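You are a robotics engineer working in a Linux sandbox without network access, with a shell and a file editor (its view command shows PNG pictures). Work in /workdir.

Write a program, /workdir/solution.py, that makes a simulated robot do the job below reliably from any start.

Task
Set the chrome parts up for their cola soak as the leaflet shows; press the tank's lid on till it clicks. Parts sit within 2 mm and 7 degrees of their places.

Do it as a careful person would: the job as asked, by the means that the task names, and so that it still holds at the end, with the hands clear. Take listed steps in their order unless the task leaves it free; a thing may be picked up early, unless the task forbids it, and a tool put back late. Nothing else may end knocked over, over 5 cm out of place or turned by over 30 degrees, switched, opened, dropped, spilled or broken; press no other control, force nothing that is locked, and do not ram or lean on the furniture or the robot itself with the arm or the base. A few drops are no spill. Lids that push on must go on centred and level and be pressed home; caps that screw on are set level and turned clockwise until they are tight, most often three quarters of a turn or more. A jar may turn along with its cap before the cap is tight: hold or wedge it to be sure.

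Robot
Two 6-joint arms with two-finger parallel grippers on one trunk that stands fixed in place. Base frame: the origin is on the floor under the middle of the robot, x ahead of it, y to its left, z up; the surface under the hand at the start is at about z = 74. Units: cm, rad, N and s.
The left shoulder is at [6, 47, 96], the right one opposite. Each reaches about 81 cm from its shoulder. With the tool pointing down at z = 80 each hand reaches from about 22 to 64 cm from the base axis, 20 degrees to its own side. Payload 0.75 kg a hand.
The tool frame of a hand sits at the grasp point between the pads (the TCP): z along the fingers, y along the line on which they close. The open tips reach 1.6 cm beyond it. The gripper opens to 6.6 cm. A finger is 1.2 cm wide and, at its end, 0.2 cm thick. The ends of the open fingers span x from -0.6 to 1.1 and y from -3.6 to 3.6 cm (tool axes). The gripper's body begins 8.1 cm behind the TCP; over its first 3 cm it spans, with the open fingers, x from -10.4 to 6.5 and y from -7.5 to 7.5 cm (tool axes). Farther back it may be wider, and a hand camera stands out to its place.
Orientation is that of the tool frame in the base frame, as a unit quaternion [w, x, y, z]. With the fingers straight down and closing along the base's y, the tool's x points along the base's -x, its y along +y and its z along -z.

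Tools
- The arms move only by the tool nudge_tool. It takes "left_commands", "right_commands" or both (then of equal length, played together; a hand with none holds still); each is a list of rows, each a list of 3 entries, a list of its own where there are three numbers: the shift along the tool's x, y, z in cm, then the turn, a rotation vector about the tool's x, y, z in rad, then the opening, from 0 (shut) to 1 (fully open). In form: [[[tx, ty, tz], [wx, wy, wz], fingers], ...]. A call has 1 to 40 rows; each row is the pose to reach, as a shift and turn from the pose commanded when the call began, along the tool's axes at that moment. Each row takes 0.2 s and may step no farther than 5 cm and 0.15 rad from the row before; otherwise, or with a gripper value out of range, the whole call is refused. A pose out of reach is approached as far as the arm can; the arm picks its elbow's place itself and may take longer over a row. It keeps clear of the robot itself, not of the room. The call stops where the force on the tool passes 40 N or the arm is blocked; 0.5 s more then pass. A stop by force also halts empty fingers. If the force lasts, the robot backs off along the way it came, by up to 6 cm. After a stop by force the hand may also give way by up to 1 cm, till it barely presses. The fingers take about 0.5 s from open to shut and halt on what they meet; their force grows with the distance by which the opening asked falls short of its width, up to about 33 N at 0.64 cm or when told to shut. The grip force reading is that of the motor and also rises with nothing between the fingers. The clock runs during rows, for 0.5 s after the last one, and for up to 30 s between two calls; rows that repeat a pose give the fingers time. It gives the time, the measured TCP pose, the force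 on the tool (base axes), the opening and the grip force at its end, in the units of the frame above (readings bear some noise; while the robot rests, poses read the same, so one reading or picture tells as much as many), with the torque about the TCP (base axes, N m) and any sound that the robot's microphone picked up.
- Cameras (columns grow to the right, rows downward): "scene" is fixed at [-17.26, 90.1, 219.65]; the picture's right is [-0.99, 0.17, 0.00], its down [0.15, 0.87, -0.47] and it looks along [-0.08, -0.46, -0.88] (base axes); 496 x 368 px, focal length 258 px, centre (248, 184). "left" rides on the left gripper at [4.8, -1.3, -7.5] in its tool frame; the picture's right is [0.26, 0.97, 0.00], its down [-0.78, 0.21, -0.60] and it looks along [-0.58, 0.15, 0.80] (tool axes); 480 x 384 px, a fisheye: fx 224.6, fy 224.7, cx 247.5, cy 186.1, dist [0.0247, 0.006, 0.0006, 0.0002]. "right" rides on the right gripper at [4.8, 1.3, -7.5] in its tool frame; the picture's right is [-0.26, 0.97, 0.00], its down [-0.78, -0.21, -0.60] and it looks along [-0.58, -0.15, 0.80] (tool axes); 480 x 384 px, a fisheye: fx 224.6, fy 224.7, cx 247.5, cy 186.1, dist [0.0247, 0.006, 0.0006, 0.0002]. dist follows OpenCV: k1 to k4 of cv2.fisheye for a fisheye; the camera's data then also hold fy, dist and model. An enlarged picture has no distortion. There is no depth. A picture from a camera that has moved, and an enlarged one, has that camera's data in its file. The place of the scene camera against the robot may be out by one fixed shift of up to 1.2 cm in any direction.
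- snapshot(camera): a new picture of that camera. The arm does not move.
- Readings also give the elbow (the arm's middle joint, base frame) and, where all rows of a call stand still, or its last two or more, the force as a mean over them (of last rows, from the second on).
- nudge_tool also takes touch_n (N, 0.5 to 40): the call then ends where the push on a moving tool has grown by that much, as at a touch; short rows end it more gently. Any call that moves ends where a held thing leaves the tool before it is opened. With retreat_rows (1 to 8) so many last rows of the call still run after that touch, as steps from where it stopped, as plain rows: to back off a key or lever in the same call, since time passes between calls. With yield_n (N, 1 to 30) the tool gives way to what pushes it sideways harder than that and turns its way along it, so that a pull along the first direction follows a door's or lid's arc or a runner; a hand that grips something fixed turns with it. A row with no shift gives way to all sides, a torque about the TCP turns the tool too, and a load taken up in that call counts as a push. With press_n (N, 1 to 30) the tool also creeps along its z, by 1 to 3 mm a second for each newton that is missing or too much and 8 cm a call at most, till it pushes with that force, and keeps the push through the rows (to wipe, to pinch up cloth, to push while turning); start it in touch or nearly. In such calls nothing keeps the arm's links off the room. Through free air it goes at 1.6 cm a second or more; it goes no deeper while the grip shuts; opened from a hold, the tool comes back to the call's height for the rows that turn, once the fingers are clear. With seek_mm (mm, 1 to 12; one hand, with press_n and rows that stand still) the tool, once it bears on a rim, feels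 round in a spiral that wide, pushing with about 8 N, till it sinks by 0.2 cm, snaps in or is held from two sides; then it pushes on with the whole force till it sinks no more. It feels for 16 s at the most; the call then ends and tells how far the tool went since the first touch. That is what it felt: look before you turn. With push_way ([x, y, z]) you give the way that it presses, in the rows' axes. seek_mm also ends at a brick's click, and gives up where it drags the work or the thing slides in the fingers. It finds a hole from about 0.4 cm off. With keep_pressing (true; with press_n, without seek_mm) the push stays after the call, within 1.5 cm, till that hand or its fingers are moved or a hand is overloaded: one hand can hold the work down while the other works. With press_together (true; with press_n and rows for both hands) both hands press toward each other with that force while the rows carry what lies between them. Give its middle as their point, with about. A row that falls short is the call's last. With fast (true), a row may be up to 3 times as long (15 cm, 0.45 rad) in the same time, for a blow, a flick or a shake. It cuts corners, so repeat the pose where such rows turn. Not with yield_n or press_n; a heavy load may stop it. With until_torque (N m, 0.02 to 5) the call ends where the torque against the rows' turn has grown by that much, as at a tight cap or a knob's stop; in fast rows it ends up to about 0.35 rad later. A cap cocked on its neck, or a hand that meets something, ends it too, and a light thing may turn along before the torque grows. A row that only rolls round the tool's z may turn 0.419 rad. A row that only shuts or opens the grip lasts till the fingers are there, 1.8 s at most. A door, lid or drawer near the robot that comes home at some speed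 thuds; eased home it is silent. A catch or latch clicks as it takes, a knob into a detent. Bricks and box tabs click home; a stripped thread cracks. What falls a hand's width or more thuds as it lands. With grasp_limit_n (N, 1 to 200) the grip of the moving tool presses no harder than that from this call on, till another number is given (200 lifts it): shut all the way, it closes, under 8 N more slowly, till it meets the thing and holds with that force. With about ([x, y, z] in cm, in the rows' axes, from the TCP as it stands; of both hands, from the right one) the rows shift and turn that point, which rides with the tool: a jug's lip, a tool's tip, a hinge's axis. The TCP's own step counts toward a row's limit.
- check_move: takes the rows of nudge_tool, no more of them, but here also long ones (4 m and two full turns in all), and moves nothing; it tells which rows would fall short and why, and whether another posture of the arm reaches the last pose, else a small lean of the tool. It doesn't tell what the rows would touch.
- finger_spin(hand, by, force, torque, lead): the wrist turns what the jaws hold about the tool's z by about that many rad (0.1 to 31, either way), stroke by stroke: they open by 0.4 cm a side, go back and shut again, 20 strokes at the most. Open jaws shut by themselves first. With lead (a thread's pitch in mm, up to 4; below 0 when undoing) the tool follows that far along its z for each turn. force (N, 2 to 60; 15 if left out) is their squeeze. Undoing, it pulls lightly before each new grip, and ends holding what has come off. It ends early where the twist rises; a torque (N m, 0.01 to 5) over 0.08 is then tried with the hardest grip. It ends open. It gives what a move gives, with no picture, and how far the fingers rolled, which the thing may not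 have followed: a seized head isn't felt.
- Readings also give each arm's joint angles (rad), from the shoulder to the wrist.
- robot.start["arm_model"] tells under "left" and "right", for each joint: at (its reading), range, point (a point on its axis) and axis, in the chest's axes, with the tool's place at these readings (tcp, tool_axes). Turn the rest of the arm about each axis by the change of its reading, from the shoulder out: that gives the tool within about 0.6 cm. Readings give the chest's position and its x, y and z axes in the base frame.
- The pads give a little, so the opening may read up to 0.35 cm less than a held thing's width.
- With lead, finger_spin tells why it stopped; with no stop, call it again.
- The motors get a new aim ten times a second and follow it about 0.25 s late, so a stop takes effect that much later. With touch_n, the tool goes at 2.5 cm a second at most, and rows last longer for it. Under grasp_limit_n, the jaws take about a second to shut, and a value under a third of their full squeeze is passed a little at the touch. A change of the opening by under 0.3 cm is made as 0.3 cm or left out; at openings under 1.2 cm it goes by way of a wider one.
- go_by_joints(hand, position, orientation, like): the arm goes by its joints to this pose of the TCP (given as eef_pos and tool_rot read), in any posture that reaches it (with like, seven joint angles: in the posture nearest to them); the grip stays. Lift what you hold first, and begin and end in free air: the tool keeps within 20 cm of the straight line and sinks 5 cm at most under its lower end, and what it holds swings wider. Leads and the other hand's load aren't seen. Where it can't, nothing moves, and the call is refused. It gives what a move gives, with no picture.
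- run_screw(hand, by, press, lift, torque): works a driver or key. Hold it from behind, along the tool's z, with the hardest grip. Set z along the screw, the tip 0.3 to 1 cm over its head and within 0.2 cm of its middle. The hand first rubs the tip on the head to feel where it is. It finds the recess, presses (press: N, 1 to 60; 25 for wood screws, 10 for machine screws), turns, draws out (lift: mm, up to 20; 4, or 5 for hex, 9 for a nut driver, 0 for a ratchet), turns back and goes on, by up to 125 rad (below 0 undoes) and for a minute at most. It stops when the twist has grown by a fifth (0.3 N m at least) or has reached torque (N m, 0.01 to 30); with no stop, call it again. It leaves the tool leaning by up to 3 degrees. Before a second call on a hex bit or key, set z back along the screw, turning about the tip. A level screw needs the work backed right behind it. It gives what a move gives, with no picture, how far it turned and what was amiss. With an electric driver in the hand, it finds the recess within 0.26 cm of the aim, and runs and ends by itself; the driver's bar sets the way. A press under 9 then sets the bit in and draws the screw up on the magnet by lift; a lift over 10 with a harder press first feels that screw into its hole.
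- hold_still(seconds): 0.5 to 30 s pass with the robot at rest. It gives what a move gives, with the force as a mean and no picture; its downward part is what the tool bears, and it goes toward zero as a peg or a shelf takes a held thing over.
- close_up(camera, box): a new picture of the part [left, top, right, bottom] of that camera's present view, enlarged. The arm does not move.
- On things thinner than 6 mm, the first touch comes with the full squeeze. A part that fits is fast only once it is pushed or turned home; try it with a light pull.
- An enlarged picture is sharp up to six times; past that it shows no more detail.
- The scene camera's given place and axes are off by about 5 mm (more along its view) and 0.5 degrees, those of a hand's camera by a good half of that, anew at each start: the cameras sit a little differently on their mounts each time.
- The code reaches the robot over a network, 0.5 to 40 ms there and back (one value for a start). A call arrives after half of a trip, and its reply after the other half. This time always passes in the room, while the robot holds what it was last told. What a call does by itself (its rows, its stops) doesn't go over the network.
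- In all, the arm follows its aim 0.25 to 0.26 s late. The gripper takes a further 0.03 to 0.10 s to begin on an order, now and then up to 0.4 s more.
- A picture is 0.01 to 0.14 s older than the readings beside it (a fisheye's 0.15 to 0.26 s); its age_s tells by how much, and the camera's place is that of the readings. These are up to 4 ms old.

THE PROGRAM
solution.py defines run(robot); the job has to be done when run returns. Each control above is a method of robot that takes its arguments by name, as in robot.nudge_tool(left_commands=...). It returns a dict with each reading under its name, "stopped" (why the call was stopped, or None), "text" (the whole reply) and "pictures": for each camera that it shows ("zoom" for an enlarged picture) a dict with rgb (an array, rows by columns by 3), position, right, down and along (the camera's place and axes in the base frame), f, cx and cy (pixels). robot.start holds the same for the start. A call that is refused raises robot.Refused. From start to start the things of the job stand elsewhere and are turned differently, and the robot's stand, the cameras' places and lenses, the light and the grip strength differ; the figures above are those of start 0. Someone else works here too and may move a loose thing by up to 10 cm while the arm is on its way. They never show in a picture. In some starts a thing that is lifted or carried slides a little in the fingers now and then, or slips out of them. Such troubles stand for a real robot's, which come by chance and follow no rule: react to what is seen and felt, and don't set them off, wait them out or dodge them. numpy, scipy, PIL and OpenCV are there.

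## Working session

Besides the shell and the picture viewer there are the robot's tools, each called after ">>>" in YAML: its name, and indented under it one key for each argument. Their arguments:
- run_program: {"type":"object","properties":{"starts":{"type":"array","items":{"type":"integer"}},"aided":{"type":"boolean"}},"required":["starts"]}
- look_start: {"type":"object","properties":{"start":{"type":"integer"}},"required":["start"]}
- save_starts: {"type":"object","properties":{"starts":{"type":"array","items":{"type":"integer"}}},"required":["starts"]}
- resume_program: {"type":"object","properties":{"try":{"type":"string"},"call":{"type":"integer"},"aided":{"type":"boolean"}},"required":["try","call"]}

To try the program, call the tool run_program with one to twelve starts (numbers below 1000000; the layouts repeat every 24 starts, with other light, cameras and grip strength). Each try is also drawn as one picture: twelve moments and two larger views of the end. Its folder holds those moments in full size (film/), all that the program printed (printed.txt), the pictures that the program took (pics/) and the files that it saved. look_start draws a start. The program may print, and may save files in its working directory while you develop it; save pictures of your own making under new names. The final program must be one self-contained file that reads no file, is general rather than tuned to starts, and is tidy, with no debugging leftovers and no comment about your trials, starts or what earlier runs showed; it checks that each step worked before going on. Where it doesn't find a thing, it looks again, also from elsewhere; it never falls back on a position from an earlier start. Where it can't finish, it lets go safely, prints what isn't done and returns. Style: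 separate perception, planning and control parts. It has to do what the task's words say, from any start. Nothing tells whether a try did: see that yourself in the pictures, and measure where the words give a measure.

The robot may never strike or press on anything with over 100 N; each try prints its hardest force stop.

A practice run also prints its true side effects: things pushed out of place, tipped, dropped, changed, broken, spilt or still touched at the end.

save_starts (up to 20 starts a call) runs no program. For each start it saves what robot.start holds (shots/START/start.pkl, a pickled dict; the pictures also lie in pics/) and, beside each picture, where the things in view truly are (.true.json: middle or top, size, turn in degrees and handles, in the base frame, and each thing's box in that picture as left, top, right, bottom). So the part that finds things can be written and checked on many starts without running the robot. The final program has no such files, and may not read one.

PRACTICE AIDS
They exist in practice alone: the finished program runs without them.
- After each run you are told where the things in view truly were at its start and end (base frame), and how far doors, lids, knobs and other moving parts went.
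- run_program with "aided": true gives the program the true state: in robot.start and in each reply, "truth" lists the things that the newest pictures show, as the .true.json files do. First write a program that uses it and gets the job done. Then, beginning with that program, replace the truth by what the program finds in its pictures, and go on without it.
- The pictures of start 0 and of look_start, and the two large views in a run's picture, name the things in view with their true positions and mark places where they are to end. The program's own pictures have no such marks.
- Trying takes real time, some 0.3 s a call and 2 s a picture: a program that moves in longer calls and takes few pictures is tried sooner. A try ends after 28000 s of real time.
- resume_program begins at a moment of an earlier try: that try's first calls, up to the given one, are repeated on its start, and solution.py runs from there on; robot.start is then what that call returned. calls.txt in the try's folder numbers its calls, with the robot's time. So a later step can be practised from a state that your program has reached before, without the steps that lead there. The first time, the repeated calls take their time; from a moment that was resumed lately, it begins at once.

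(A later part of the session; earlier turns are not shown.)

```bash
cd /workdir; wc -l src/*.py; ls; cat src/90_job.py
```

```text
   108 src/10_geometry.py
   164 src/20_shapes.py
   177 src/25_kinds.py
   129 src/30_view.py
   135 src/35_fit.py
   177 src/40_find.py
    92 src/45_detect.py
   200 src/47_fallen.py
   143 src/50_kin.py
    71 src/55_calibrate.py
    71 src/60_room.py
   261 src/65_plan.py
   198 src/70_arm.py
   161 src/75_eyes.py
   246 src/80_hands.py
   294 src/90_job.py
  2627 total
anc.py
anchors.pkl
base_dev.py
build.py
c1.py
c2.py
c3.py
c4.py
c5.py
c6.py
c7.py
cal.pkl
cal_stats.pkl
d1.py
d2.py
d3.py
dev.py
dev_ctl.py
dev_meas.py
dev_survey.py
draw.py
e1.py
e2.py
e3.py
e4.py
e5.py
e6.py
e7.py
e8.py
ed.py
f1.py
f2.py
f3.py
fr.py
fr2.py
fx.py
g1.py
g2.py
hf.py
ins.sh
kin0.py
layouts.py
lg.sh
lib.py
lidlog.sh
log.txt
lt.py
meas.py
mont.py
off.py
p1.py
p2.py
pics
plot.py
q1.py
q10.py
q11.py
q12.py
q13.py
q14.py
q15.py
q16.py
q17.py
q18.py
q18b.py
q19.py
q2.py
q20.py
q21.py
q22.py
q23.py
q24.py
q25.py
q3.py
q30.py
q31.py
q32.py
q33.py
q34.py
q35.py
q36.py
q37.py
q38.py
q39.py
q4.py
q40.py
q41.py
q42.py
q43.py
q44.py
q45.py
q46.py
q47.py
q48.py
q49.py
q5.py
q50.py
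q51.py
q52.py
q53.py
q6.py
q7.py
q8.py
q9.py
replay.py
res.py
runs
sel.sh
shots
smoke.py
solution.py
src
src_bak1
src_bak2
src_bak3
src_bak4
src_bak5
src_bak6
src_bak7
src_bak8
src_bak9
st.py
start0
sv.py
t1.py
t2.py
t3.py
t4.py
t5.py
t6.py
t7.py
t8.py
t_a.py
t_b.py
t_c.py
t_d.py
t_e.py
t_f.py
tune.py
v
vis0.py


# ======================================================================================
# The job
# ======================================================================================

KINDS = [rack_kind, lid_kind, funnel_kind, tank_kind, stand_kind, rim_kind, rim_kind, grille_kind, bumper_kind]


class Job:
    """Works through the leaflet's steps; after a trouble it takes stock anew and goes on from there."""

    def __init__(self, robot):
        self.arms = [Arm(robot, side) for side in ('left', 'right')]
        self.room = Room()
        self.eyes = Eyes(robot, self.arms, self.room)
        self.hands = Hands(self.arms, self.eyes, self.room)
        self.station = None
        self.stuck = []
        self.bias = np.zeros(3)
        self.rescues = 0
        self.sure = self.load_checked = False

    def open_seats(self):
        return [seat for seat in SEATS if all(thing.seat is not seat for thing in self.room.things)]

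    def missing(self):
        kinds = list(KINDS)
        for thing in self.room.things:
            kinds.remove(thing.kind)
        return kinds

    def confirmed(self, thing):
        """Whether a close look bears out a newly found thing."""
        try:
            view = self.hands.look_at(thing)
            self.eyes.standing(view, thing, 0.35)
            if thing.kind is rim_kind:
                self.eyes.face_of([self.eyes.enlarged(view, thing)], thing)
        except Trouble:
            self.room.forget(thing)
        return thing in self.room.things

    def look_round(self, target, count, lift):
        """Enlarged views of a thing from several sides."""
        views, closer = [], []
        for _ in range(count):
            views.append(self.hands.look_at(target, views, lift))
            closer.append(self.eyes.enlarged(views[-1], target))
        return closer

    def search(self, kind, survey, rival=None):
        """Looks for a thing that has fallen onto others: round the tank and where its colour shows, then closer.

        rival is a doubtful find on the ground; it stands if no better one turns up."""
        room, areas, finds = self.room, [self.room.one(tank_kind)], []
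        others = [thing for thing in room.things if thing is not rival]
        spot = colour_spot(survey, room.board, others, kind)
        if np.linalg.norm(spot - areas[0].T[:3, 3]) > 9:
            areas.append(Thing(tank_kind, pose(spot)))
        for area in areas:
            views = self.look_round(area, 4, 4.0)
            finds.append((fallen_fit(views, room.board, others, kind, area.middle), views, area))
        fit, views, area = max(finds, key=lambda find: find[0].quality)
        if fit.quality > 0.6 * SURE[kind.colour]:
            views += self.look_round(Thing(kind, fit.T), 3, 0.0)
            fit = fallen_fit(views, room.board, others, kind, area.middle)
        if fit.quality > (rival.quality if rival else 0.6 * SURE[kind.colour]):
            room.things = others + [Thing(kind, fit.T)]
            room.things[-1].ride(room.heap)

    def take_stock(self):
        """Finds all things that are not known, and those that are not where they were."""
        room, views, refuted = self.room, self.eyes.survey(), []
        room.forget(room.heap)
        self.eyes.recheck(views)
        for attempt in range(5):
            at_work = self.station is not None and room.one(tank_kind)
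            for kind in self.missing():
                if at_work and kind.grips and attempt in (2, 4):
                    self.search(kind, views)
            if set(self.missing()) <= {stand_kind}:
                break
            if attempt in (2, 4):
                views += self.eyes.survey()
            found = detect(views, room.board, self.missing(), room.things, refuted)
            room.things += found
            for thing in found:
                if (thing.kind.colour == 'grey' or self.station is not None) and not self.confirmed(thing):
                    refuted.append(thing)
                elif at_work and thing.kind.colour == 'grey' and thing.quality < 0.28:
                    self.search(thing.kind, views, thing)
        tank, funnel = room.one(tank_kind), room.one(funnel_kind)
        if tank is None:
            raise Trouble('the tank is not to be seen')
        if tank.T[0, 1] < 0 and not room.load(tank):
            tank.T = tank.T @ pose(rotation=rot_z(np.pi))
        if not room.one(stand_kind) and funnel and funnel.loose and tilt_of(funnel.T) < 0.3:
            room.things.append(Thing(stand_kind, levelled(funnel.T, room.board.ground(*funnel.T[:2, 3]))))
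            funnel.carrier, funnel.local, funnel.seat = room.things[-1], STAND_SEAT.local, STAND_SEAT
        self.sure, self.load_checked = True, False

    def aside(self, thing, station, grips=None):
        """A plan that moves a thing out of the way: upright if that can be done, else as it lies."""
        for rest in (thing.kind.parked, thing.kind.rest_at(thing.T), thing.T[:3, :3]):
            places = parking_places(self.room, self.arms, thing, station, rest)
            if plan := direct_plan(self.room, self.arms, thing, *places, grips):
                return plan

    def cramped_move(self, thing):
        """A plan that takes a thing out of a cramped place and sets it on the ground, or None."""
        grips = awkward_grips(thing.kind)
        grips = [plan.grip for arm in self.arms
                 for plan in Access(self.room, arm, thing, thing.T @ thing.kind.turns, True, grips).options(20)]
        return self.aside(thing, self.room.one(tank_kind).T, grips) if grips else None

    def rescue(self, thing):
        """Lays a fallen thing on the ground. Where the tank's walls leave no grip, the rack is lifted out with it."""
        rack = self.room.one(rack_kind)
        on_rack = rack and rack.seat and thing.kind.colour == 'grey' and np.linalg.norm(thing.middle - rack.middle) < 8
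        self.rescues += 1
        if (self.rescues < 3 or not on_rack) and (plan := self.cramped_move(thing)):
            self.hands.move(plan)
            self.sure, self.rescues = self.confirmed(thing), 0
        elif on_rack and (plan := self.cramped_move(rack)):
            thing.ride(rack)
            try:
                self.hands.move(plan)
            finally:
                thing.ride(self.room.heap)
            self.sure, self.rescues = False, 0
        else:
            self.rescues = 0
            raise Trouble(f'no hand can get at the fallen {thing.kind.name}')

    def at_station(self):
        """Whether the tank stands where it was meant to; once it is loaded, it is left there if at all possible."""
        tank = self.room.one(tank_kind)
        return self.station is not None and (np.linalg.norm(difference(tank.T, self.station) * [1, 1, 0, 0, 0, 10])
                                             < (4.5 if self.room.load(tank) else 2.5))

    def bring_tank(self):
        """Moves one thing out of the tank's way, or, when the way is free, draws the tank to its station."""
        tank = self.room.one(tank_kind)
        station, blocking = plan_station(self.room, self.arms, self.stuck)
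        if not np.allclose(station, tank.T):
            while blocking:
                plan = best_of(self.aside(thing, station) for thing in blocking)
                if plan is None:
                    self.stuck += blocking
                    return
                self.hands.move(plan)
                blocking.remove(plan.thing)
            plan = drag_plan(self.room, self.arms, station)
            if plan is None:
                self.station = tank.T
                raise Trouble('no hand can get at the tank')
            self.hands.drag(plan)
        self.station, self.stuck = station, []

    def make_room(self, things):
        """Moves whatever stands next to things that no hand can get at."""
        room, tank = self.room, self.room.one(tank_kind)
        for thing in things:
            thing.detours = 0
        near = [(gap_between(thing.kind.body, thing.T, other.kind.body, other.T), other) for thing in things
                for other in room.things if other is not thing and other.loose and other.kind.grips]
        for gap, other in sorted(near, key=lambda pair: pair[0]):
            if gap > 4:
                break
            if other is not tank and (plan := self.aside(other, tank.T)):
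                return self.hands.move(plan)
            if other is tank and not np.allclose(plan_station(room, self.arms, things)[0], tank.T):
                self.stuck = list(things)
                return self.bring_tank()
        if np.allclose(plan_station(room, self.arms)[0], tank.T):
            raise Trouble(f'no hand can bring the {things[0].kind.name} to its place', things[0])
        self.bring_tank()

    def advance(self, seat):
        """Seats a part, or first moves it or its neighbours so that this can be done."""
        things = [thing for thing in self.room.things if thing.kind is seat.kind and thing.loose]
        if not things:
            raise Trouble(f'the {seat.kind.name} is not to be seen')
        plan, arrives = seating_plan(self.room, self.arms, things, seat)
        if plan is None:
            self.make_room(things)
        elif arrives:
            self.hands.pick(plan)
            self.seat_held(plan.arm, plan.thing, seat)
        else:
            plan.thing.detours += 1
            self.hands.move(plan)

    def seat_held(self, arm, thing, seat, offset=(0, 0, 0)):
        host = self.room.one(seat.host_kind)
        if thing.kind is lid_kind:
            self.hands.close_lid(arm, thing, seat)
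        else:
            self.hands.insert(arm, thing, seat, offset)
        self.hands.release(arm, thing, host)
        thing.seat, thing.local = thing.nearest_seat()
        thing.seatings += 1
        if thing.rides(self.room.one(rack_kind)) or thing.kind is rack_kind:
            self.load_checked = False
            return
        view = self.eyes.view(arm)
        for seen in [thing] if thing.kind is lid_kind else [host, thing]:
            self.eyes.standing(view, seen, 0.15)

    def check_load(self):
        """Looks into the tank from two sides, in doubt from four. A part that is not down in its place is loose."""
        tank, rack = self.room.one(tank_kind), self.room.one(rack_kind)
        parts, views, closer = self.room.load(rack), [], []
        while not views or (len(views) < 4 and any(part.loose for part in parts)):
            for _ in range(2):
                views.append(self.hands.look_at(tank, views))
                closer.append(self.eyes.enlarged(views[-1], rack))
            self.eyes.contents(views, closer)
            for part in parts:
                seat, home = part.nearest_seat()
                part.seat = seat if part.height_over(rack.T @ home) < 0.22 + 0.08 * part.seatings else None
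        self.load_checked = True

    def rack_centred(self):
        rack = self.room.one(rack_kind)
        return np.linalg.norm(rack.local[:2, 3]) < 0.1 + 0.008 * rack.seatings and abs(yaw_of(rack.local)) < 2.5 * DEG

    def centre_rack(self):
        """The rack has play in the tank, and may have shifted while it was loaded."""
        tank, rack = self.room.one(tank_kind), self.room.one(rack_kind)
        plan = direct_plan(self.room, self.arms, rack, SEATS[0].poses(tank.T))
        if plan is None or rack.seatings > 9:
            raise Trouble('the rack does not sit in the middle of the tank')
        self.bias = (self.bias - 0.6 * rack.local[:3, 3] * [1, 1, 0] * (rack.seatings > 1)).clip(-0.15, 0.15)
        self.hands.pick(plan)
        self.seat_held(plan.arm, rack, SEATS[0], self.bias)

    def next_step(self):
        seat = self.open_seats()[0]
        if not self.sure:
            self.take_stock()
        elif seat is not SEATS[-1] and self.room.load(self.room.heap):
            self.rescue(self.room.load(self.room.heap)[0])
        elif seat is not SEATS[-1] and not self.at_station():
            self.bring_tank()
        elif seat in SEATS[1:6] and not self.load_checked:
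            self.check_load()
        elif seat.kind is lid_kind and not self.rack_centred():
            self.centre_rack()
        else:
            self.advance(seat)

    def hangs_in_tank(self, rack):
        return np.linalg.norm(rack.T[:3, 3] - apply(self.room.one(tank_kind).T, SEATS[0].local[:3, 3])) < 1.2

    def let_go(self, lost):
        """Frees the hands after a trouble and forgets what is not where it was."""
        for arm in self.arms:
            for thing in [thing for thing in self.room.things if thing.carrier is arm]:
                try:
                    if thing.kind is tank_kind:
                        self.hands.release(arm, thing)
                    elif thing.kind is rack_kind and self.room.load(thing) and self.hangs_in_tank(thing):
                        self.hands.release(arm, thing, self.room.one(tank_kind))
                        thing.seat = SEATS[0]
                    else:
                        self.hands.put_away(arm, thing)
                except Exception:
                    self.room.forget(thing)
            if arm.gap < FULL_OPENING:
                self.hands.withdraw(arm, arm.opening + RELEASE)
        if lost and not self.room.load(lost) and (lost.loose or lost.kind is not lid_kind):
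            self.room.forget(lost)

    def run(self):
        troubles = 0
        for _ in range(100):
            if not self.open_seats() or troubles == 12:
                break
            try:
                self.next_step()
            except Exception as trouble:
                print('Trouble:', trouble)
                troubles, self.sure = troubles + 1, False
                self.let_go(getattr(trouble, 'lost', None))
        for arm in self.arms:
            arm.park()
        for seat in self.open_seats():
            print('Not done:', seat.name)


def run(robot):
    Job(robot).run()
```

```bash
cd /workdir; cat src/80_hands.py
```

```text
# ======================================================================================
# Control: picking, carrying and fitting
# ======================================================================================

HOOK = 0.7  # how far the leaning lid's low corner is under its middle


def tool_for(thing, T, height=0.0):
    """The tool's pose that puts the held thing so high over T."""
    return raised(T, height) @ inv(thing.local)


def weights_for(thing):
    """How much each error of a held thing's pose counts: three shifts and three turns."""
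    radius = thing.kind.body.radius
    return np.array([1, 1, 0.4, 4, 4, 0.8 * radius * bool(thing.kind.period) + 0.5])


class Hands:
    """The skills of the two arms, each checked by the cameras and the readings."""

    def __init__(self, arms, eyes, room):
        self.arms, self.eyes, self.room = arms, eyes, room

    def travel(self, arm, goal):
        for other in self.arms:
            if other is not arm:
                other.park()
        vias = self.room.route(arm, goal)
        stopped = arm.line(vias[0]) if vias[0][2, 3] > arm.T[2, 3] + 0.5 else None
        stopped = stopped or arm.follow([arm.cal.joints(via) for via in vias[1:]])
        if stopped:
            raise Trouble(f'the {arm.side} arm was stopped on its way: {stopped}')
        arm.line(goal)

    def look_at(self, thing, earlier=(), lift=0.0):
        """A view of a thing from above, by the arm that has the better one."""
        _, arm, tool = viewpoint(self.arms, thing, earlier, lift)
        self.travel(arm, tool)
        return self.eyes.view(arm)

    def check_grip(self, arm, thing):
        if not max(0.4 * thing.width, thing.width - 0.65) < arm.opening < thing.width + 0.45:
            raise Trouble(f'the fingers stand at {arm.opening:.1f} cm and do not hold the {thing.kind.name}', thing)

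    def close_on(self, arm, thing, grip, way):
        """Brings the fingers round a thing from the given side and shuts them."""
        tool = thing.T @ grip.T
        arm.grip(grip.gap)
        arm.line(shifted(tool, 2.8 * way))
        arm.settle(shifted(tool, 2.8 * way), 0.25, 2)
        for _ in range(4):
            arm.settle(shifted(tool, 1.2 * way), 0.1 if grip.gap < grip.width + 1 else 0.2, 4)
            arm.settle(tool, 0.14, 4, np.array([1, 1, 0.8, 2, 2, 3]))
            if np.linalg.norm(arm.T[:3, 3] - tool[:3, 3]) < 0.35:
                break
        else:
            raise Trouble(f'the fingers did not get round the {thing.kind.name}', thing)
        if grip in bumper_kind.seating:  # its overriders are low, so the fingertips are set right down beside them
            arm.sink(raised(tool, -0.1), np.array([1, 1, 1, 2, 2, 3]), 0.12, 3)
        arm.relax()
        arm.grip(0)
        fallen = thing.carrier is self.room.heap
        thing.width = np.clip(arm.opening + 0.2, 1, grip.gap - 0.2) if fallen else grip.width
        self.check_grip(arm, thing)
        thing.ride(arm)
        thing.gripped = shifted(thing.local @ grip.tipping, -Y * apply(thing.local @ grip.T, PINCH)[1])
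        thing.seat, thing.local = None, thing.gripped

    def withdraw(self, arm, gap, way=UP):
        """Opens the fingers that far and draws the hand away."""
        arm.relax()
        arm.grip(np.clip(gap, 1.3, FULL_OPENING))
        tool = arm.T
        arm.close_in(shifted(tool, 2.0 * way), np.array([1, 1, 0.4, 2, 2, 3]))
        arm.line(shifted(tool, (HOVER + 1.5) * way))
        arm.grip(FULL_OPENING)

    def release(self, arm, thing, host=None):
        """Lets a thing go, with the fingers as wide as there is room for."""
        thing.ride(host)
        gaps = [gap for gap in thing.width + np.array([0.8, 1.2, 1.6])
                if self.room.gaps(hand_parts(arm.T, gap)[:2], [thing]).min() > 0.25]
        self.withdraw(arm, max(gaps, default=thing.width + RELEASE))

    def pick(self, plan):
        arm, thing = plan.arm, plan.thing
        if plan.offer:
            return self.hand_over(plan)
        thing.T = plan.poses[0]
        self.travel(arm, raised(thing.T @ plan.grip.T, HOVER))
        expected = thing.middle
        self.eyes.standing(self.eyes.view(arm), thing, 0.25, 0.8)
        if np.linalg.norm(thing.middle - expected) > 1:
            raise Trouble(f'the {thing.kind.name} is not quite where it was', thing)
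        closing = (thing.T @ inv(plan.grip.tipping) @ plan.grip.T)[:3, 1]
        self.close_on(arm, thing, plan.grip, unit(UP - closing[2] * closing))

    def hand_over(self, plan):
        giver, taker, thing = plan.offer.arm, plan.arm, plan.thing
        self.pick(plan.offer)
        self.travel(giver, tool_for(thing, plan.poses[0]))
        self.regard(giver, thing)
        tool = thing.T @ plan.grip.T
        taker.swing(tool @ pose(-13 * UP))
        taker.line(tool @ pose(-HOVER * UP))
        self.eyes.offered(self.eyes.view(taker), thing)
        self.close_on(taker, thing, plan.grip, -tool[:3, 2])
        self.withdraw(giver, plan.offer.grip.width + 2 * RELEASE, -giver.T[:3, 2])
        giver.park()
        self.regard(taker, thing)

    def regard(self, arm, thing, host=None):
        """Looks how a thing sits in the fingers, and where its host is."""
        self.check_grip(arm, thing)
        view = self.eyes.view(arm)
        self.eyes.held(view, thing)
        if thing.kind is lid_kind and host:
            self.eyes.through_lid(view)
        elif host:
            self.eyes.standing(view, host, 0.15)

    def best_goal(self, arm, thing, goals, extra=0.0):
        """Of some poses for the held thing, the one that suits its present grip best."""
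        plan = cheapest(Access(self.room, arm, thing, goals, False, [Grip(inv(thing.local), thing.width)], extra))
        if plan is None:
            raise Trouble(f'the {thing.kind.name} cannot be set down as it is held')
        return plan.poses[0]

    def let_down(self, arm, thing, goal):
        """Lowers the held thing till the ground bears it, and lets it go."""
        weights = weights_for(thing) * [0.5, 0.5, 1, 1, 1, 0.3]
        arm.settle(tool_for(thing, goal, 0.5), 0.1, 3, weights)
        arm.sink(tool_for(thing, goal), weights, force=3)
        self.release(arm, thing)
        thing.T = pose(np.r_[thing.T[:2, 3], goal[2, 3]], goal[:3, :3])

    def move(self, plan):
        """Takes a thing to another place on the ground."""
        arm, thing, goal = plan.arm, plan.thing, plan.poses[1]
        self.pick(plan)
        self.travel(arm, tool_for(thing, goal, 1.5))
        self.regard(arm, thing)
        self.let_down(arm, thing, goal)
        self.eyes.standing(self.eyes.view(arm), thing, 0.25)

    def put_away(self, arm, thing):
        """Sets what a hand still holds down at the nearest free place that its grip allows."""
        self.check_grip(arm, thing)
        places, costs = free_places(self.room, thing, thing.kind.rest_at(thing.T))
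        goal = self.best_goal(arm, thing, (places[:, None] @ thing.kind.turns).reshape(-1, 4, 4),
                              np.repeat(costs, len(thing.kind.turns)))
        self.travel(arm, tool_for(thing, goal, 1.5))
        self.let_down(arm, thing, goal)

    def drag(self, plan):
        """Draws the tank by its wall to its station."""
        arm, tank, station = plan.arm, plan.thing, plan.poses[1]
        self.pick(plan)
        arm.line(raised(arm.T, 0.4))
        arm.line(tool_for(tank, station, 0.4), 0.8)
        arm.line(tool_for(tank, station))
        pivot = apply(arm.T, PINCH)
        self.release(arm, tank)
        tank.T = levelled(tank.T, BOARD_Z)
        self.eyes.dragged(self.look_at(tank), tank, pivot)

    def lower(self, arm, tool, weights):
        """Goes straight down through free air in exact steps."""
        drop = arm.T[2, 3] - tool[2, 3]
        for height in np.linspace(drop, 0, int(abs(drop) / 2.2) + 2)[1:]:
            arm.close_in(raised(tool, height), weights)
            if arm.borne and arm.T[2, 3] > tool[2, 3] + height + 0.9:
                raise Trouble(f'something is in the way under the {arm.side} hand')

    def bring_over(self, arm, thing, seat):
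        """Brings the held thing to just over its seat; returns its goal in the host's frame."""
        host = self.room.one(seat.host_kind)
        for goal in seat.poses(np.eye(4)):
            step = difference(host.T @ goal, thing.T)
            if np.linalg.norm(step[:3]) < 1.2 and np.linalg.norm(step[3:]) < 0.2:
                return goal
        goal = inv(host.T) @ self.best_goal(arm, thing, seat.poses(host.T))
        hover = max(seat.depth + 2.5, BOARD_Z + TANK_TOP + 1.3 - (host.T @ goal)[2, 3])
        self.travel(arm, tool_for(thing, host.T @ goal, hover))
        self.regard(arm, thing, None if thing.kind is rack_kind else host)
        arm.settle(tool_for(thing, host.T @ goal, hover), 0.2, 2, weights_for(thing))
        self.lower(arm, tool_for(thing, host.T @ goal, seat.depth + 1), weights_for(thing))
        return goal

    def line_up(self, arm, thing, host, goal, depth):
        """Brings the held thing exactly over a goal on its host, just clear of it."""
        weights = weights_for(thing)
        arm.settle(tool_for(thing, host.T @ goal, depth + 0.45), 0.1, 4, weights)
        self.regard(arm, thing, host)
        arm.settle(tool_for(thing, host.T @ goal, depth + 0.35), 0.06, 4, weights)

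    def insert(self, arm, thing, seat, offset=(0, 0, 0)):
        """Lets the held thing into its seat; where it lands on an edge, it is tried a little to each side."""
        host, goal = self.room.one(seat.host_kind), shifted(self.bring_over(arm, thing, seat), offset)
        for x, y in 0.07 * np.array([(0, 0), (0, 0), (0, 1), (0, -1), (1, 0), (-1, 0), (0, 0)]):
            self.line_up(arm, thing, host, shifted(goal, (x, y, 0)), seat.depth)
            arm.sink(tool_for(thing, host.T @ shifted(goal, (x, y, 0))), weights_for(thing))
            self.regard(arm, thing, host)
            if thing.height_over(host.T @ goal) < max(0.4, 0.3 * seat.depth):
                return
        raise Trouble(f'the {thing.kind.name} does not go into its place')

    def hang_on(self, arm, lid, tank, goal, corner, depth):
        """Hangs one corner of the leaning lid over the tank, and keeps it drawn home while the lid is levelled."""
        lean, weights = np.cross(UP, corner * HOOK / [16.4, 12.4, 1]), weights_for(lid)
        self.line_up(arm, lid, tank, moved(goal, np.r_[0.25 * corner, lean]), depth + HOOK)
        for share, pull in ((1, 0), (1, 2.5), (1, 4), (1, 5), (0.75, 5), (0.5, 5), (0.25, 5), (0, 4)):
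            aim = tank.T @ moved(goal, np.r_[(depth - 0.45 + share * HOOK) * UP, share * lean])
            aim[:2, 3] = lid.T[:2, 3]
            arm.close_in(tool_for(lid, aim), weights * [1, 1, 2, 1, 1, 1], 0, -pull * tank.T[:3, :3] @ corner)
        level = tank.T @ goal
        level[:2, 3] = lid.T[:2, 3]
        arm.sink(tool_for(lid, level), weights)

    def close_lid(self, arm, lid, seat):
        """The lid fits closely, so it is guided on by a corner: the far one first, then the near one by turns."""
        tank, goal = self.room.one(tank_kind), self.bring_over(arm, lid, seat)
        far = -np.sign(apply(inv(tank.T), arm.kin.shoulder)) * [1, 1, 0]
        arm.heard = ''
        for corner in (far, -far) * 3:
            self.hang_on(arm, lid, tank, goal, corner, seat.depth)
            self.regard(arm, lid)
            if arm.heard_click() or lid.height_over(tank.T @ goal) < 0.55:
                self.press_home(arm, lid)
                tank.T = levelled(lid.T @ inv(goal), BOARD_Z)
                return
            arm.settle(raised(arm.T, 1), 0.2, 2)
            self.regard(arm, lid, tank)
        raise Trouble('the lid does not go over the tank')

    def press_home(self, arm, lid):
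        """Presses the held lid down, harder and harder, till it clicks."""
        tool, push = arm.T, 6
        while not arm.heard_click():
            if push > 40:
                raise Trouble('the lid did not click')
            arm.close_in(raised(tool, arm.T[2, 3] - tool[2, 3]), weights_for(lid), push)
            push += 4
```

```bash
cd /workdir; cat src/70_arm.py src/75_eyes.py
```

```text
# ======================================================================================
# Control: one arm
# ======================================================================================

class Friction:
    """Learns how far each joint rests from its command: a sag, and a play to either side of it."""

    SCATTER = np.array([1.5, 1.3, 1.8, 2.2, 2.4, 2.5]) * 1e-3
    USUAL = np.array([[0, -23, -8, 1, -1, 0], [2.2, 16.5, 4.5, 2.5, 3, 3]]).T * 1e-3
    SPREAD = np.array([[1, 5, 4, 2, 2.5, 1.2], [0.8, 2.5, 2, 1, 1.3, 1.2]]).T * 1e-3

    def __init__(self):
        self.x = self.USUAL.copy()
        self.P = np.array([np.diag(spread ** 2) for spread in self.SPREAD])

    def lead(self, way):
        return self.x[:, 0] + way * self.x[:, 1]

    def forget(self, travel):
        self.P[:, [0, 1], [0, 1]] += self.SPREAD ** 2 * (0.5 * min(travel, 1) + 0.005)

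    def learn(self, way, lead, change):
        """A joint that has stayed where it was needs more lead than it had."""
        for j in np.nonzero(way)[0]:
            h, stuck = np.array([1, way[j]]), change[j] * way[j] < 6e-4
            variance = h @ self.P[j] @ h + self.SCATTER[j] ** 2
            gain = self.P[j] @ h / variance
            self.x[j] += gain * np.clip(lead[j] - h @ self.x[j] + stuck * way[j] * variance ** 0.5, -0.015, 0.015)
            self.P[j] -= np.outer(gain, h @ self.P[j]) * (not stuck)
        self.x = np.clip(self.x, self.USUAL - 2.5 * self.SPREAD, self.USUAL + 2.5 * self.SPREAD)


class Arm:
    """Moves one arm. The joints stick, so each is led past its goal."""

    STIFFNESS = np.array([35000, 35000, 35000, 12000, 12000, 12000])  # N cm per rad

    def __init__(self, robot, side):
        self.robot, self.side, self.sign = robot, side, 1 if side == 'left' else -1
        self.kin = Kinematics(robot.start['arm_model'][side], np.round(robot.start['chest position'], 1))
        self.cal = Calibration(self.kin, side)
        self.friction = Friction()
        self.lens = robot.start['pictures'][side]
        self.gap = FULL_OPENING
        self.q, self.heard = None, ''
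        self.read(robot.start)
        self.aim = self.kin.forward(self.q + self.friction.lead(0))

    def read(self, reply):
        """Takes the readings from a reply; the finer reading of the position sharpens the joint angles."""
        q = np.array(reply[self.side + '_joint angles'], float)[JOINTS]
        J = self.kin.jacobian(q)[:3]
        miss = reply[self.side + '_eef_pos'] - self.kin.forward(q)[:3, 3]
        if self.q is not None:
            self.friction.forget(np.linalg.norm((q - self.q)[1:5]))
        self.q = q + J.T @ np.linalg.solve(J @ J.T + 300 * np.eye(3), miss)
        self.opening = reply[self.side + '_opening']
        self.force = np.array(reply[self.side + '_force'], float)
        self.heard += str(reply.get('heard') or '')
        self.cal.advance(self.q)

    @property
    def T(self):
        return self.cal.tool(self.q)

    @property
    def borne(self):
        """Whether something pushes the tool up harder than the joints' friction can make it seem."""
        return self.force[2] > 6

    def heard_click(self):
        return 'click' in self.heard or 'snap' in self.heard

    def send(self, aims, gaps=None, **options):
        """Plays commanded poses (base frame) as rows, filling in rows where a step is too long."""
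        gaps = [self.gap] * len(aims) if gaps is None else gaps
        rows, last = [], self.aim
        for aim, gap in zip(aims, gaps):
            step = difference(aim, last)
            count = int(max(np.linalg.norm(step[:3]) / 4.8, np.linalg.norm(step[3:]) / 0.145)) + 1
            rows += [(moved(last, step * k / count), gap) for k in range(1, count + 1)]
            last = aim
        for first in range(0, len(rows), 40):
            part = rows[first:first + 40]
            local = [(inv(self.aim) @ aim, gap) for aim, gap in part]
            commands = [[T[:3, 3].tolist(), rot_log(T[:3, :3]).tolist(), float(np.clip(gap / FULL_OPENING, 0, 1))]
                        for T, gap in local]
            reply = self.robot.nudge_tool(**{self.side + '_commands': commands}, **options)
            self.read(reply)
            self.aim, self.gap = part[-1]
            if reply['stopped'] or 'out of reach' in reply['text']:
                self.aim = self.kin.forward(self.q + self.friction.lead(0))
                return reply['stopped'] or 'out of reach'
        return None

    def step(self, goal, way, push=None):
        """A short, exact move to joint readings; way tells for each joint the direction in which it goes.

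        push is the downward force (N) with which the tool is to bear on what it may touch; None in free air."""
        start = self.q
        command = goal + self.friction.lead(way) - (push or 0) * self.kin.jacobian(goal)[2] / self.STIFFNESS
        aim = self.kin.forward(command)
        try:
            reply = self.robot.go_by_joints(
                hand=self.side, position=aim[:3, 3].tolist(), like=np.insert(command, 2, 0).tolist(),
                orientation=np.roll(Rotation.from_matrix(aim[:3, :3]).as_quat(), 1).tolist())
        except self.robot.Refused:
            return self.send([aim] * 2)
        self.read(reply)
        self.aim = aim
        if push is None and not reply['stopped'] and not self.borne:
            self.friction.learn(way, command - self.q, self.q - start)
        return reply['stopped']

    def follow(self, path, rest=1):
        """Follows joint readings row by row; returns why the arm stopped short, or None."""
        aims, last, way = [], self.q, np.zeros(6)
        for q in path:
            moving = abs(q - last) > 4e-4
            way = np.where(moving, np.sign(q - last), way)
            last = np.where(moving, q, last)
            aims.append(self.kin.forward(q + self.friction.lead(way)))
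        return self.send(aims + aims[-1:] * rest)

    def close_in(self, T, weights, push=None, pull=(0, 0, 0)):
        """One exact step toward T by those joints whose move gains more than it scatters; pull is a force to exert."""
        J = weights[:, None] * self.kin.jacobian(self.q)
        miss = difference(T, self.T)
        if np.linalg.norm(miss[:3]) > 6 or np.linalg.norm(miss[3:]) > 0.6:
            raise Trouble(f'the {self.side} hand is far from where it should be')
        miss *= weights
        scatter = ((J * Friction.SCATTER) ** 2).sum(0)
        options = []
        for used in list(itertools.product((0, 1), repeat=6))[1:]:
            if push is not None and not used[1]:
                continue
            change = np.linalg.solve((J * used).T @ (J * used) + 0.3 * np.eye(6), (J * used).T @ miss)
            options.append((((miss - J @ change) ** 2).sum() + scatter @ used, change))
        change = min(options, key=lambda option: option[0])[1] + pull @ self.kin.jacobian(self.q)[:3] / self.STIFFNESS
        way = np.sign(np.round(change, 6))
        way[1] = 1 if push else way[1]
        return self.step(self.q + change, way, push)

    def sink(self, T, weights, pace=0.2, force=4.5):
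        """Goes straight down toward T in short steps, till something bears the tool or it is well under T."""
        push, stalled, height = 0.0, False, self.T[2, 3] - T[2, 3]
        while height > -0.35 and push <= 11:
            ahead = 0 if stalled else np.clip(height, 0.05, pace)
            self.close_in(raised(T, height - ahead), np.r_[weights[:2], 1, weights[3:]], push)
            way, height = height - self.T[2, 3] + T[2, 3], self.T[2, 3] - T[2, 3]
            stalled = way < 0.3 * pace
            if stalled and push and self.force[2] > force:
                break
            push = push + 2.6 if stalled else max(0.0, push - 2)

    def settle(self, T, tolerance, tries=6, weights=np.array([1, 1, 0.4, 2, 2, 3])):
        """Creeps up on a pose in free air; returns the weighted distance that is left."""
        for attempt in range(tries + 1):
            left = np.linalg.norm(weights * difference(T, self.T))
            if left < tolerance or attempt == tries or (attempt and self.borne):
                return left
            self.close_in(T, weights)

    def line(self, T, pace=2.0):
        """Moves the tool straight to T, by about pace cm a row."""
        start = self.T
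        step = difference(T, start)
        count = int(max(np.linalg.norm(step[:3]), 30 * np.linalg.norm(step[3:])) / pace) + 1
        return self.follow([self.cal.joints(moved(start, step * k / count)) for k in range(1, count + 1)])

    def swing(self, T, pace=4.0):
        """Goes to T by the joints, keeping the tool's height even."""
        start, goal = self.q, self.cal.joints(T)
        z0 = self.T[2, 3]
        count = int(max(np.linalg.norm(T[:3, 3] - self.T[:3, 3]), 30 * abs(goal - start).max()) / pace * 1.3) + 2
        path = []
        for s in (1 - np.cos(np.pi * np.arange(1, count + 1) / count)) / 2:
            via = self.cal.tool(start + (goal - start) * s)
            via[2, 3] = max(via[2, 3], z0 + (T[2, 3] - z0) * s)
            path.append(self.cal.joints(via))
        return self.follow(path)

    def relax(self):
        """Takes the lead off all joints, so that the tool stays where it is when the fingers move."""
        self.step(self.q, np.zeros(6), 0)

    def grip(self, gap, **options):
        return self.send([self.aim] * 3, [gap] * 3, **options)

    def park(self):
        """Takes the hand up and back to its own side."""
        home = pose((27, 36 * self.sign, 102), rot_z(-0.5 * self.sign) @ rot_y(np.pi))
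        if np.linalg.norm(home[:3, 3] - self.T[:3, 3]) > 6:
            if self.T[2, 3] < CLUTTER_TOP + 3:
                self.line(raised(self.T, CLUTTER_TOP + 4 - self.T[2, 3]))
            self.swing(home)


# ======================================================================================
# Perception on the robot: looking at the room and at single things
# ======================================================================================

SURVEY_SPOTS = np.array([(42, 36), (57, 34), (57, 19), (54, 4), (44, 15), (34, 4), (34, 22)])
SURVEY_HEIGHT = 98.0
WINDOW_HAZE = 2.0  # by how much the lid's window weakens the edges behind it
SURE = dict(yellow=0.2, blue=0.33, red=0.28, wood=0.2, glass=0.33, grey=0.13)  # the least quality of a true fit


class Eyes:
    """Takes pictures with the hands' cameras and keeps the things' poses up to date."""

    def __init__(self, robot, arms, room):
        self.robot, self.arms, self.room = robot, arms, room
        self.rounds = 0

    def shoot(self, arm):
        arm.read(self.robot.hold_still(seconds=0.5))
        return Shot(self.robot.snapshot(camera=arm.side)['pictures'][arm.side], arm.q, arm.opening)

    def view(self, arm):
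        shot = self.shoot(arm)
        anchor(arm.cal, shot, self.room.board.origin)
        view = shot.view(arm.cal)
        view.camera = arm.side
        view.blockers += [(*part, 0.15) for other in self.arms if other is not arm
                          for part in hand_parts(other.T, other.opening)]
        self.room.board.mute(view)
        return view

    def enlarged(self, view, thing):
        """A closer picture of a thing, if it is small in the view that a camera has now."""
        uv = view.project(apply(thing.T, thing.kind.shape.corners))
        size = view.rgb.shape[1::-1]
        half = int(np.ptp(uv, axis=0).max() / 2) + 18
        if half > 130:
            return view
        x, y = np.clip((uv.max(0) + uv.min(0)) / 2, half, np.subtract(size, half)).astype(int).tolist()
        reply = self.robot.close_up(camera=view.camera, box=[x - half, y - half, x + half, y + half])
        closer = View(reply['pictures']['zoom'], view.T)
        closer.blockers = view.blockers
        self.room.board.mute(closer)
        return closer

    def tour(self, arm, take):
        """Takes a picture from each of the spots over one arm's half of the table; each round has other spots."""
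        shift = 2.5 * min(self.rounds, 1) * np.array([np.cos(2.4 * self.rounds), np.sin(2.4 * self.rounds)])
        pictures = []
        for x, y in SURVEY_SPOTS + shift:
            for _, tool in lookouts(arm, (x, y * arm.sign, SURVEY_HEIGHT))[:1]:
                arm.swing(tool)
                pictures.append(take(arm))
        arm.park()
        return pictures

    def survey(self):
        """Views of the whole work area. The first ones also calibrate the arms and show the board."""
        for arm in self.arms:
            arm.park()
        self.rounds += 1
        if self.room.board:
            return [view for arm in self.arms for view in self.tour(arm, self.view)]
        origin, views = calibrate(self.arms, {arm: self.tour(arm, self.shoot) for arm in self.arms})
        self.room.board = Board(views, origin)
        for view in views:
            self.room.board.mute(view)
        return views

    def recheck(self, views):
        """Forgets the things that the views do not show where they were. A loaded tank is sought by its load."""
        room = self.room
        for thing in [thing for thing in room.things if thing.loose and not thing.carrier]:
            marks = [part for part in room.load(thing) if part.kind in (rack_kind, lid_kind)]
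            if marks:
                mark = max(marks, key=lambda part: part.T[2, 3])
                poses = relocated(views, room.board, mark).T @ mark.kind.turns @ inv(mark.local)
                thing.T = levelled(min(poses, key=lambda T: abs(wrap(yaw_of(T) - yaw_of(thing.T)))), BOARD_Z)
            elif fit_in_survey(views, room.board, thing.kind, thing.T).quality < 0.2:
                room.forget(thing)

    def fit(self, views, thing, *spreads):
        """Fits a thing in views, leaving out what other things hide of it. A wider spread has to fit better."""
        blockers = blockers_among([other for other in self.room.things if other is not thing])
        fits = [fit_shape(thing.kind.shape, thing.T, views, spread, blockers) for spread in spreads]
        return max(fits, key=lambda fit: fit.quality * 0.93 ** fits.index(fit))

    def update(self, views, thing, *spreads):
        fit = self.fit(views, thing, *spreads)
        if fit.quality < SURE[thing.kind.colour]:
            raise Trouble(f'the {thing.kind.name} does not show where it should be', thing)
        thing.T, thing.quality = fit.T, fit.quality

    def standing(self, view, thing, *shifts):
        """Sharpens the pose of a thing that stands on the ground or on its host, within about these shifts."""
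        board, upright = self.room.board, tilt_of(thing.T) < 0.5
        turns = [45 * shift / thing.kind.body.radius if thing.kind.period or not upright else 0.01 for shift in shifts]
        if thing.seat:
            thing.local = levelled(thing.local, thing.seat.local[2, 3])
        elif upright and not thing.carrier and not board.astride(thing.kind.body, thing.T):
            thing.T = levelled(thing.T, board.ground(*thing.T[:2, 3]))
        spreads = [spread_of(np.eye(3), (shift, shift, 0.04), (0.4, 0.4, turn)) if thing.carrier
                   else ground_spread(board, thing.kind, thing.T, shift, turn) for shift, turn in zip(shifts, turns)]
        self.update([self.enlarged(view, thing)], thing, *spreads)
        if not upright and not thing.carrier:
            thing.T = board.surfaced(thing.kind.body, thing.T)

    def dragged(self, view, thing, pivot):
        """Finds a thing that may have swung round the spot by which it was dragged."""
        start, fits = thing.T, []
        for angle in range(-36, 37, 4):
            thing.T = pose(pivot, rot_z(angle * DEG)) @ pose(-pivot) @ start
            fits.append(self.fit([view], thing, ground_spread(self.room.board, thing.kind, thing.T, 0.3, 2)))
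        thing.T = max(fits, key=lambda fit: fit.quality).T
        self.standing(view, thing, 0.25)

    def face_of(self, views, rim):
        """A rim has the same outline either way up; its spokes tell which it is."""
        if abs(rim.T[2, 2]) > 0.8 and any(shows_spokes(view, rim.T) for view in views) != (rim.T[2, 2] > 0):
            rim.T = rim.T @ pose(2 * RIM.middle, UPSIDE_DOWN)

    def contents(self, views, closer):
        """Measures the tank, the rack and its parts in views from two sides, which tell their heights as well."""
        tank, rack = self.room.one(tank_kind), self.room.one(rack_kind)
        self.update(views, tank, spread_of(np.eye(3), (0.2, 0.2, 0.04), (0.4, 0.4, 1)))
        self.update(closer, rack, spread_of(np.eye(3), (0.2, 0.2, 0.08), (0.6, 0.6, 1.2)))
        for part in self.room.load(rack):
            turns = (0.7, 3, 1) if part.kind in SLOTTED else (4, 4, 0.01)
            part.local = part.nearest_seat()[1]
            self.update(closer, part, spread_of(rack.T[:3, :3], (0.1, 0.1, 0.05), np.minimum(turns, 1)),
                        spread_of(rack.T[:3, :3], (0.2, 0.15, 0.4), turns))
            if chrome_share(closer, part.kind.shape, part.T) < 0.65:
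                raise Trouble(f'the {part.kind.name} is not on the rack', part)
            if part.kind is rim_kind:
                self.face_of(closer, part)

    def through_lid(self, view):
        """Sharpens the tank's pose by the rack, which shows through the lid's window. The lid may have drawn it along."""
        tank, rack, lid = (self.room.one(kind) for kind in (tank_kind, rack_kind, lid_kind))
        closer, fits = self.enlarged(view, rack), []
        closer.features = WINDOW_HAZE * edge_features(closer)
        for tank.T in (tank.T, shifted(tank.T, (lid.T - tank.T)[:3, 3] * [1, 1, 0])):
            fits.append(self.fit([closer], rack, spread_of(np.eye(3), (0.15, 0.15, 0.03), (0.3, 0.3, 1))))
        fit = max(fits, key=lambda fit: fit.quality)
        tank.T = fit.T @ inv(rack.local)
        if fit.quality < SURE['yellow']:
            raise Trouble('the tank does not show where it should be')

    def held(self, view, thing):
        """Measures how a thing sits in the fingers; it may have slid along their faces."""
        tool = thing.carrier.T
        thing.local = moved(thing.gripped, difference(thing.local, thing.gripped) * [1, 0, 1, 0, 1, 0])
        spreads = [spread_of(tool[:3, :3], (shift, 0.03, shift), (1, turn, 1.2), apply(tool, PINCH) - thing.T[:3, 3])
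                   for shift, turn in ((0.12, 1.5), (0.35, 1.5), (0.35, 8))]
        self.update([self.enlarged(view, thing)], thing, *spreads)

    def offered(self, view, thing):
        """Measures where a thing is that the other hand holds out."""
        self.update([self.enlarged(view, thing)], thing, spread_of(np.eye(3), 0.2, 1.5, thing.middle - thing.T[:3, 3]))
```

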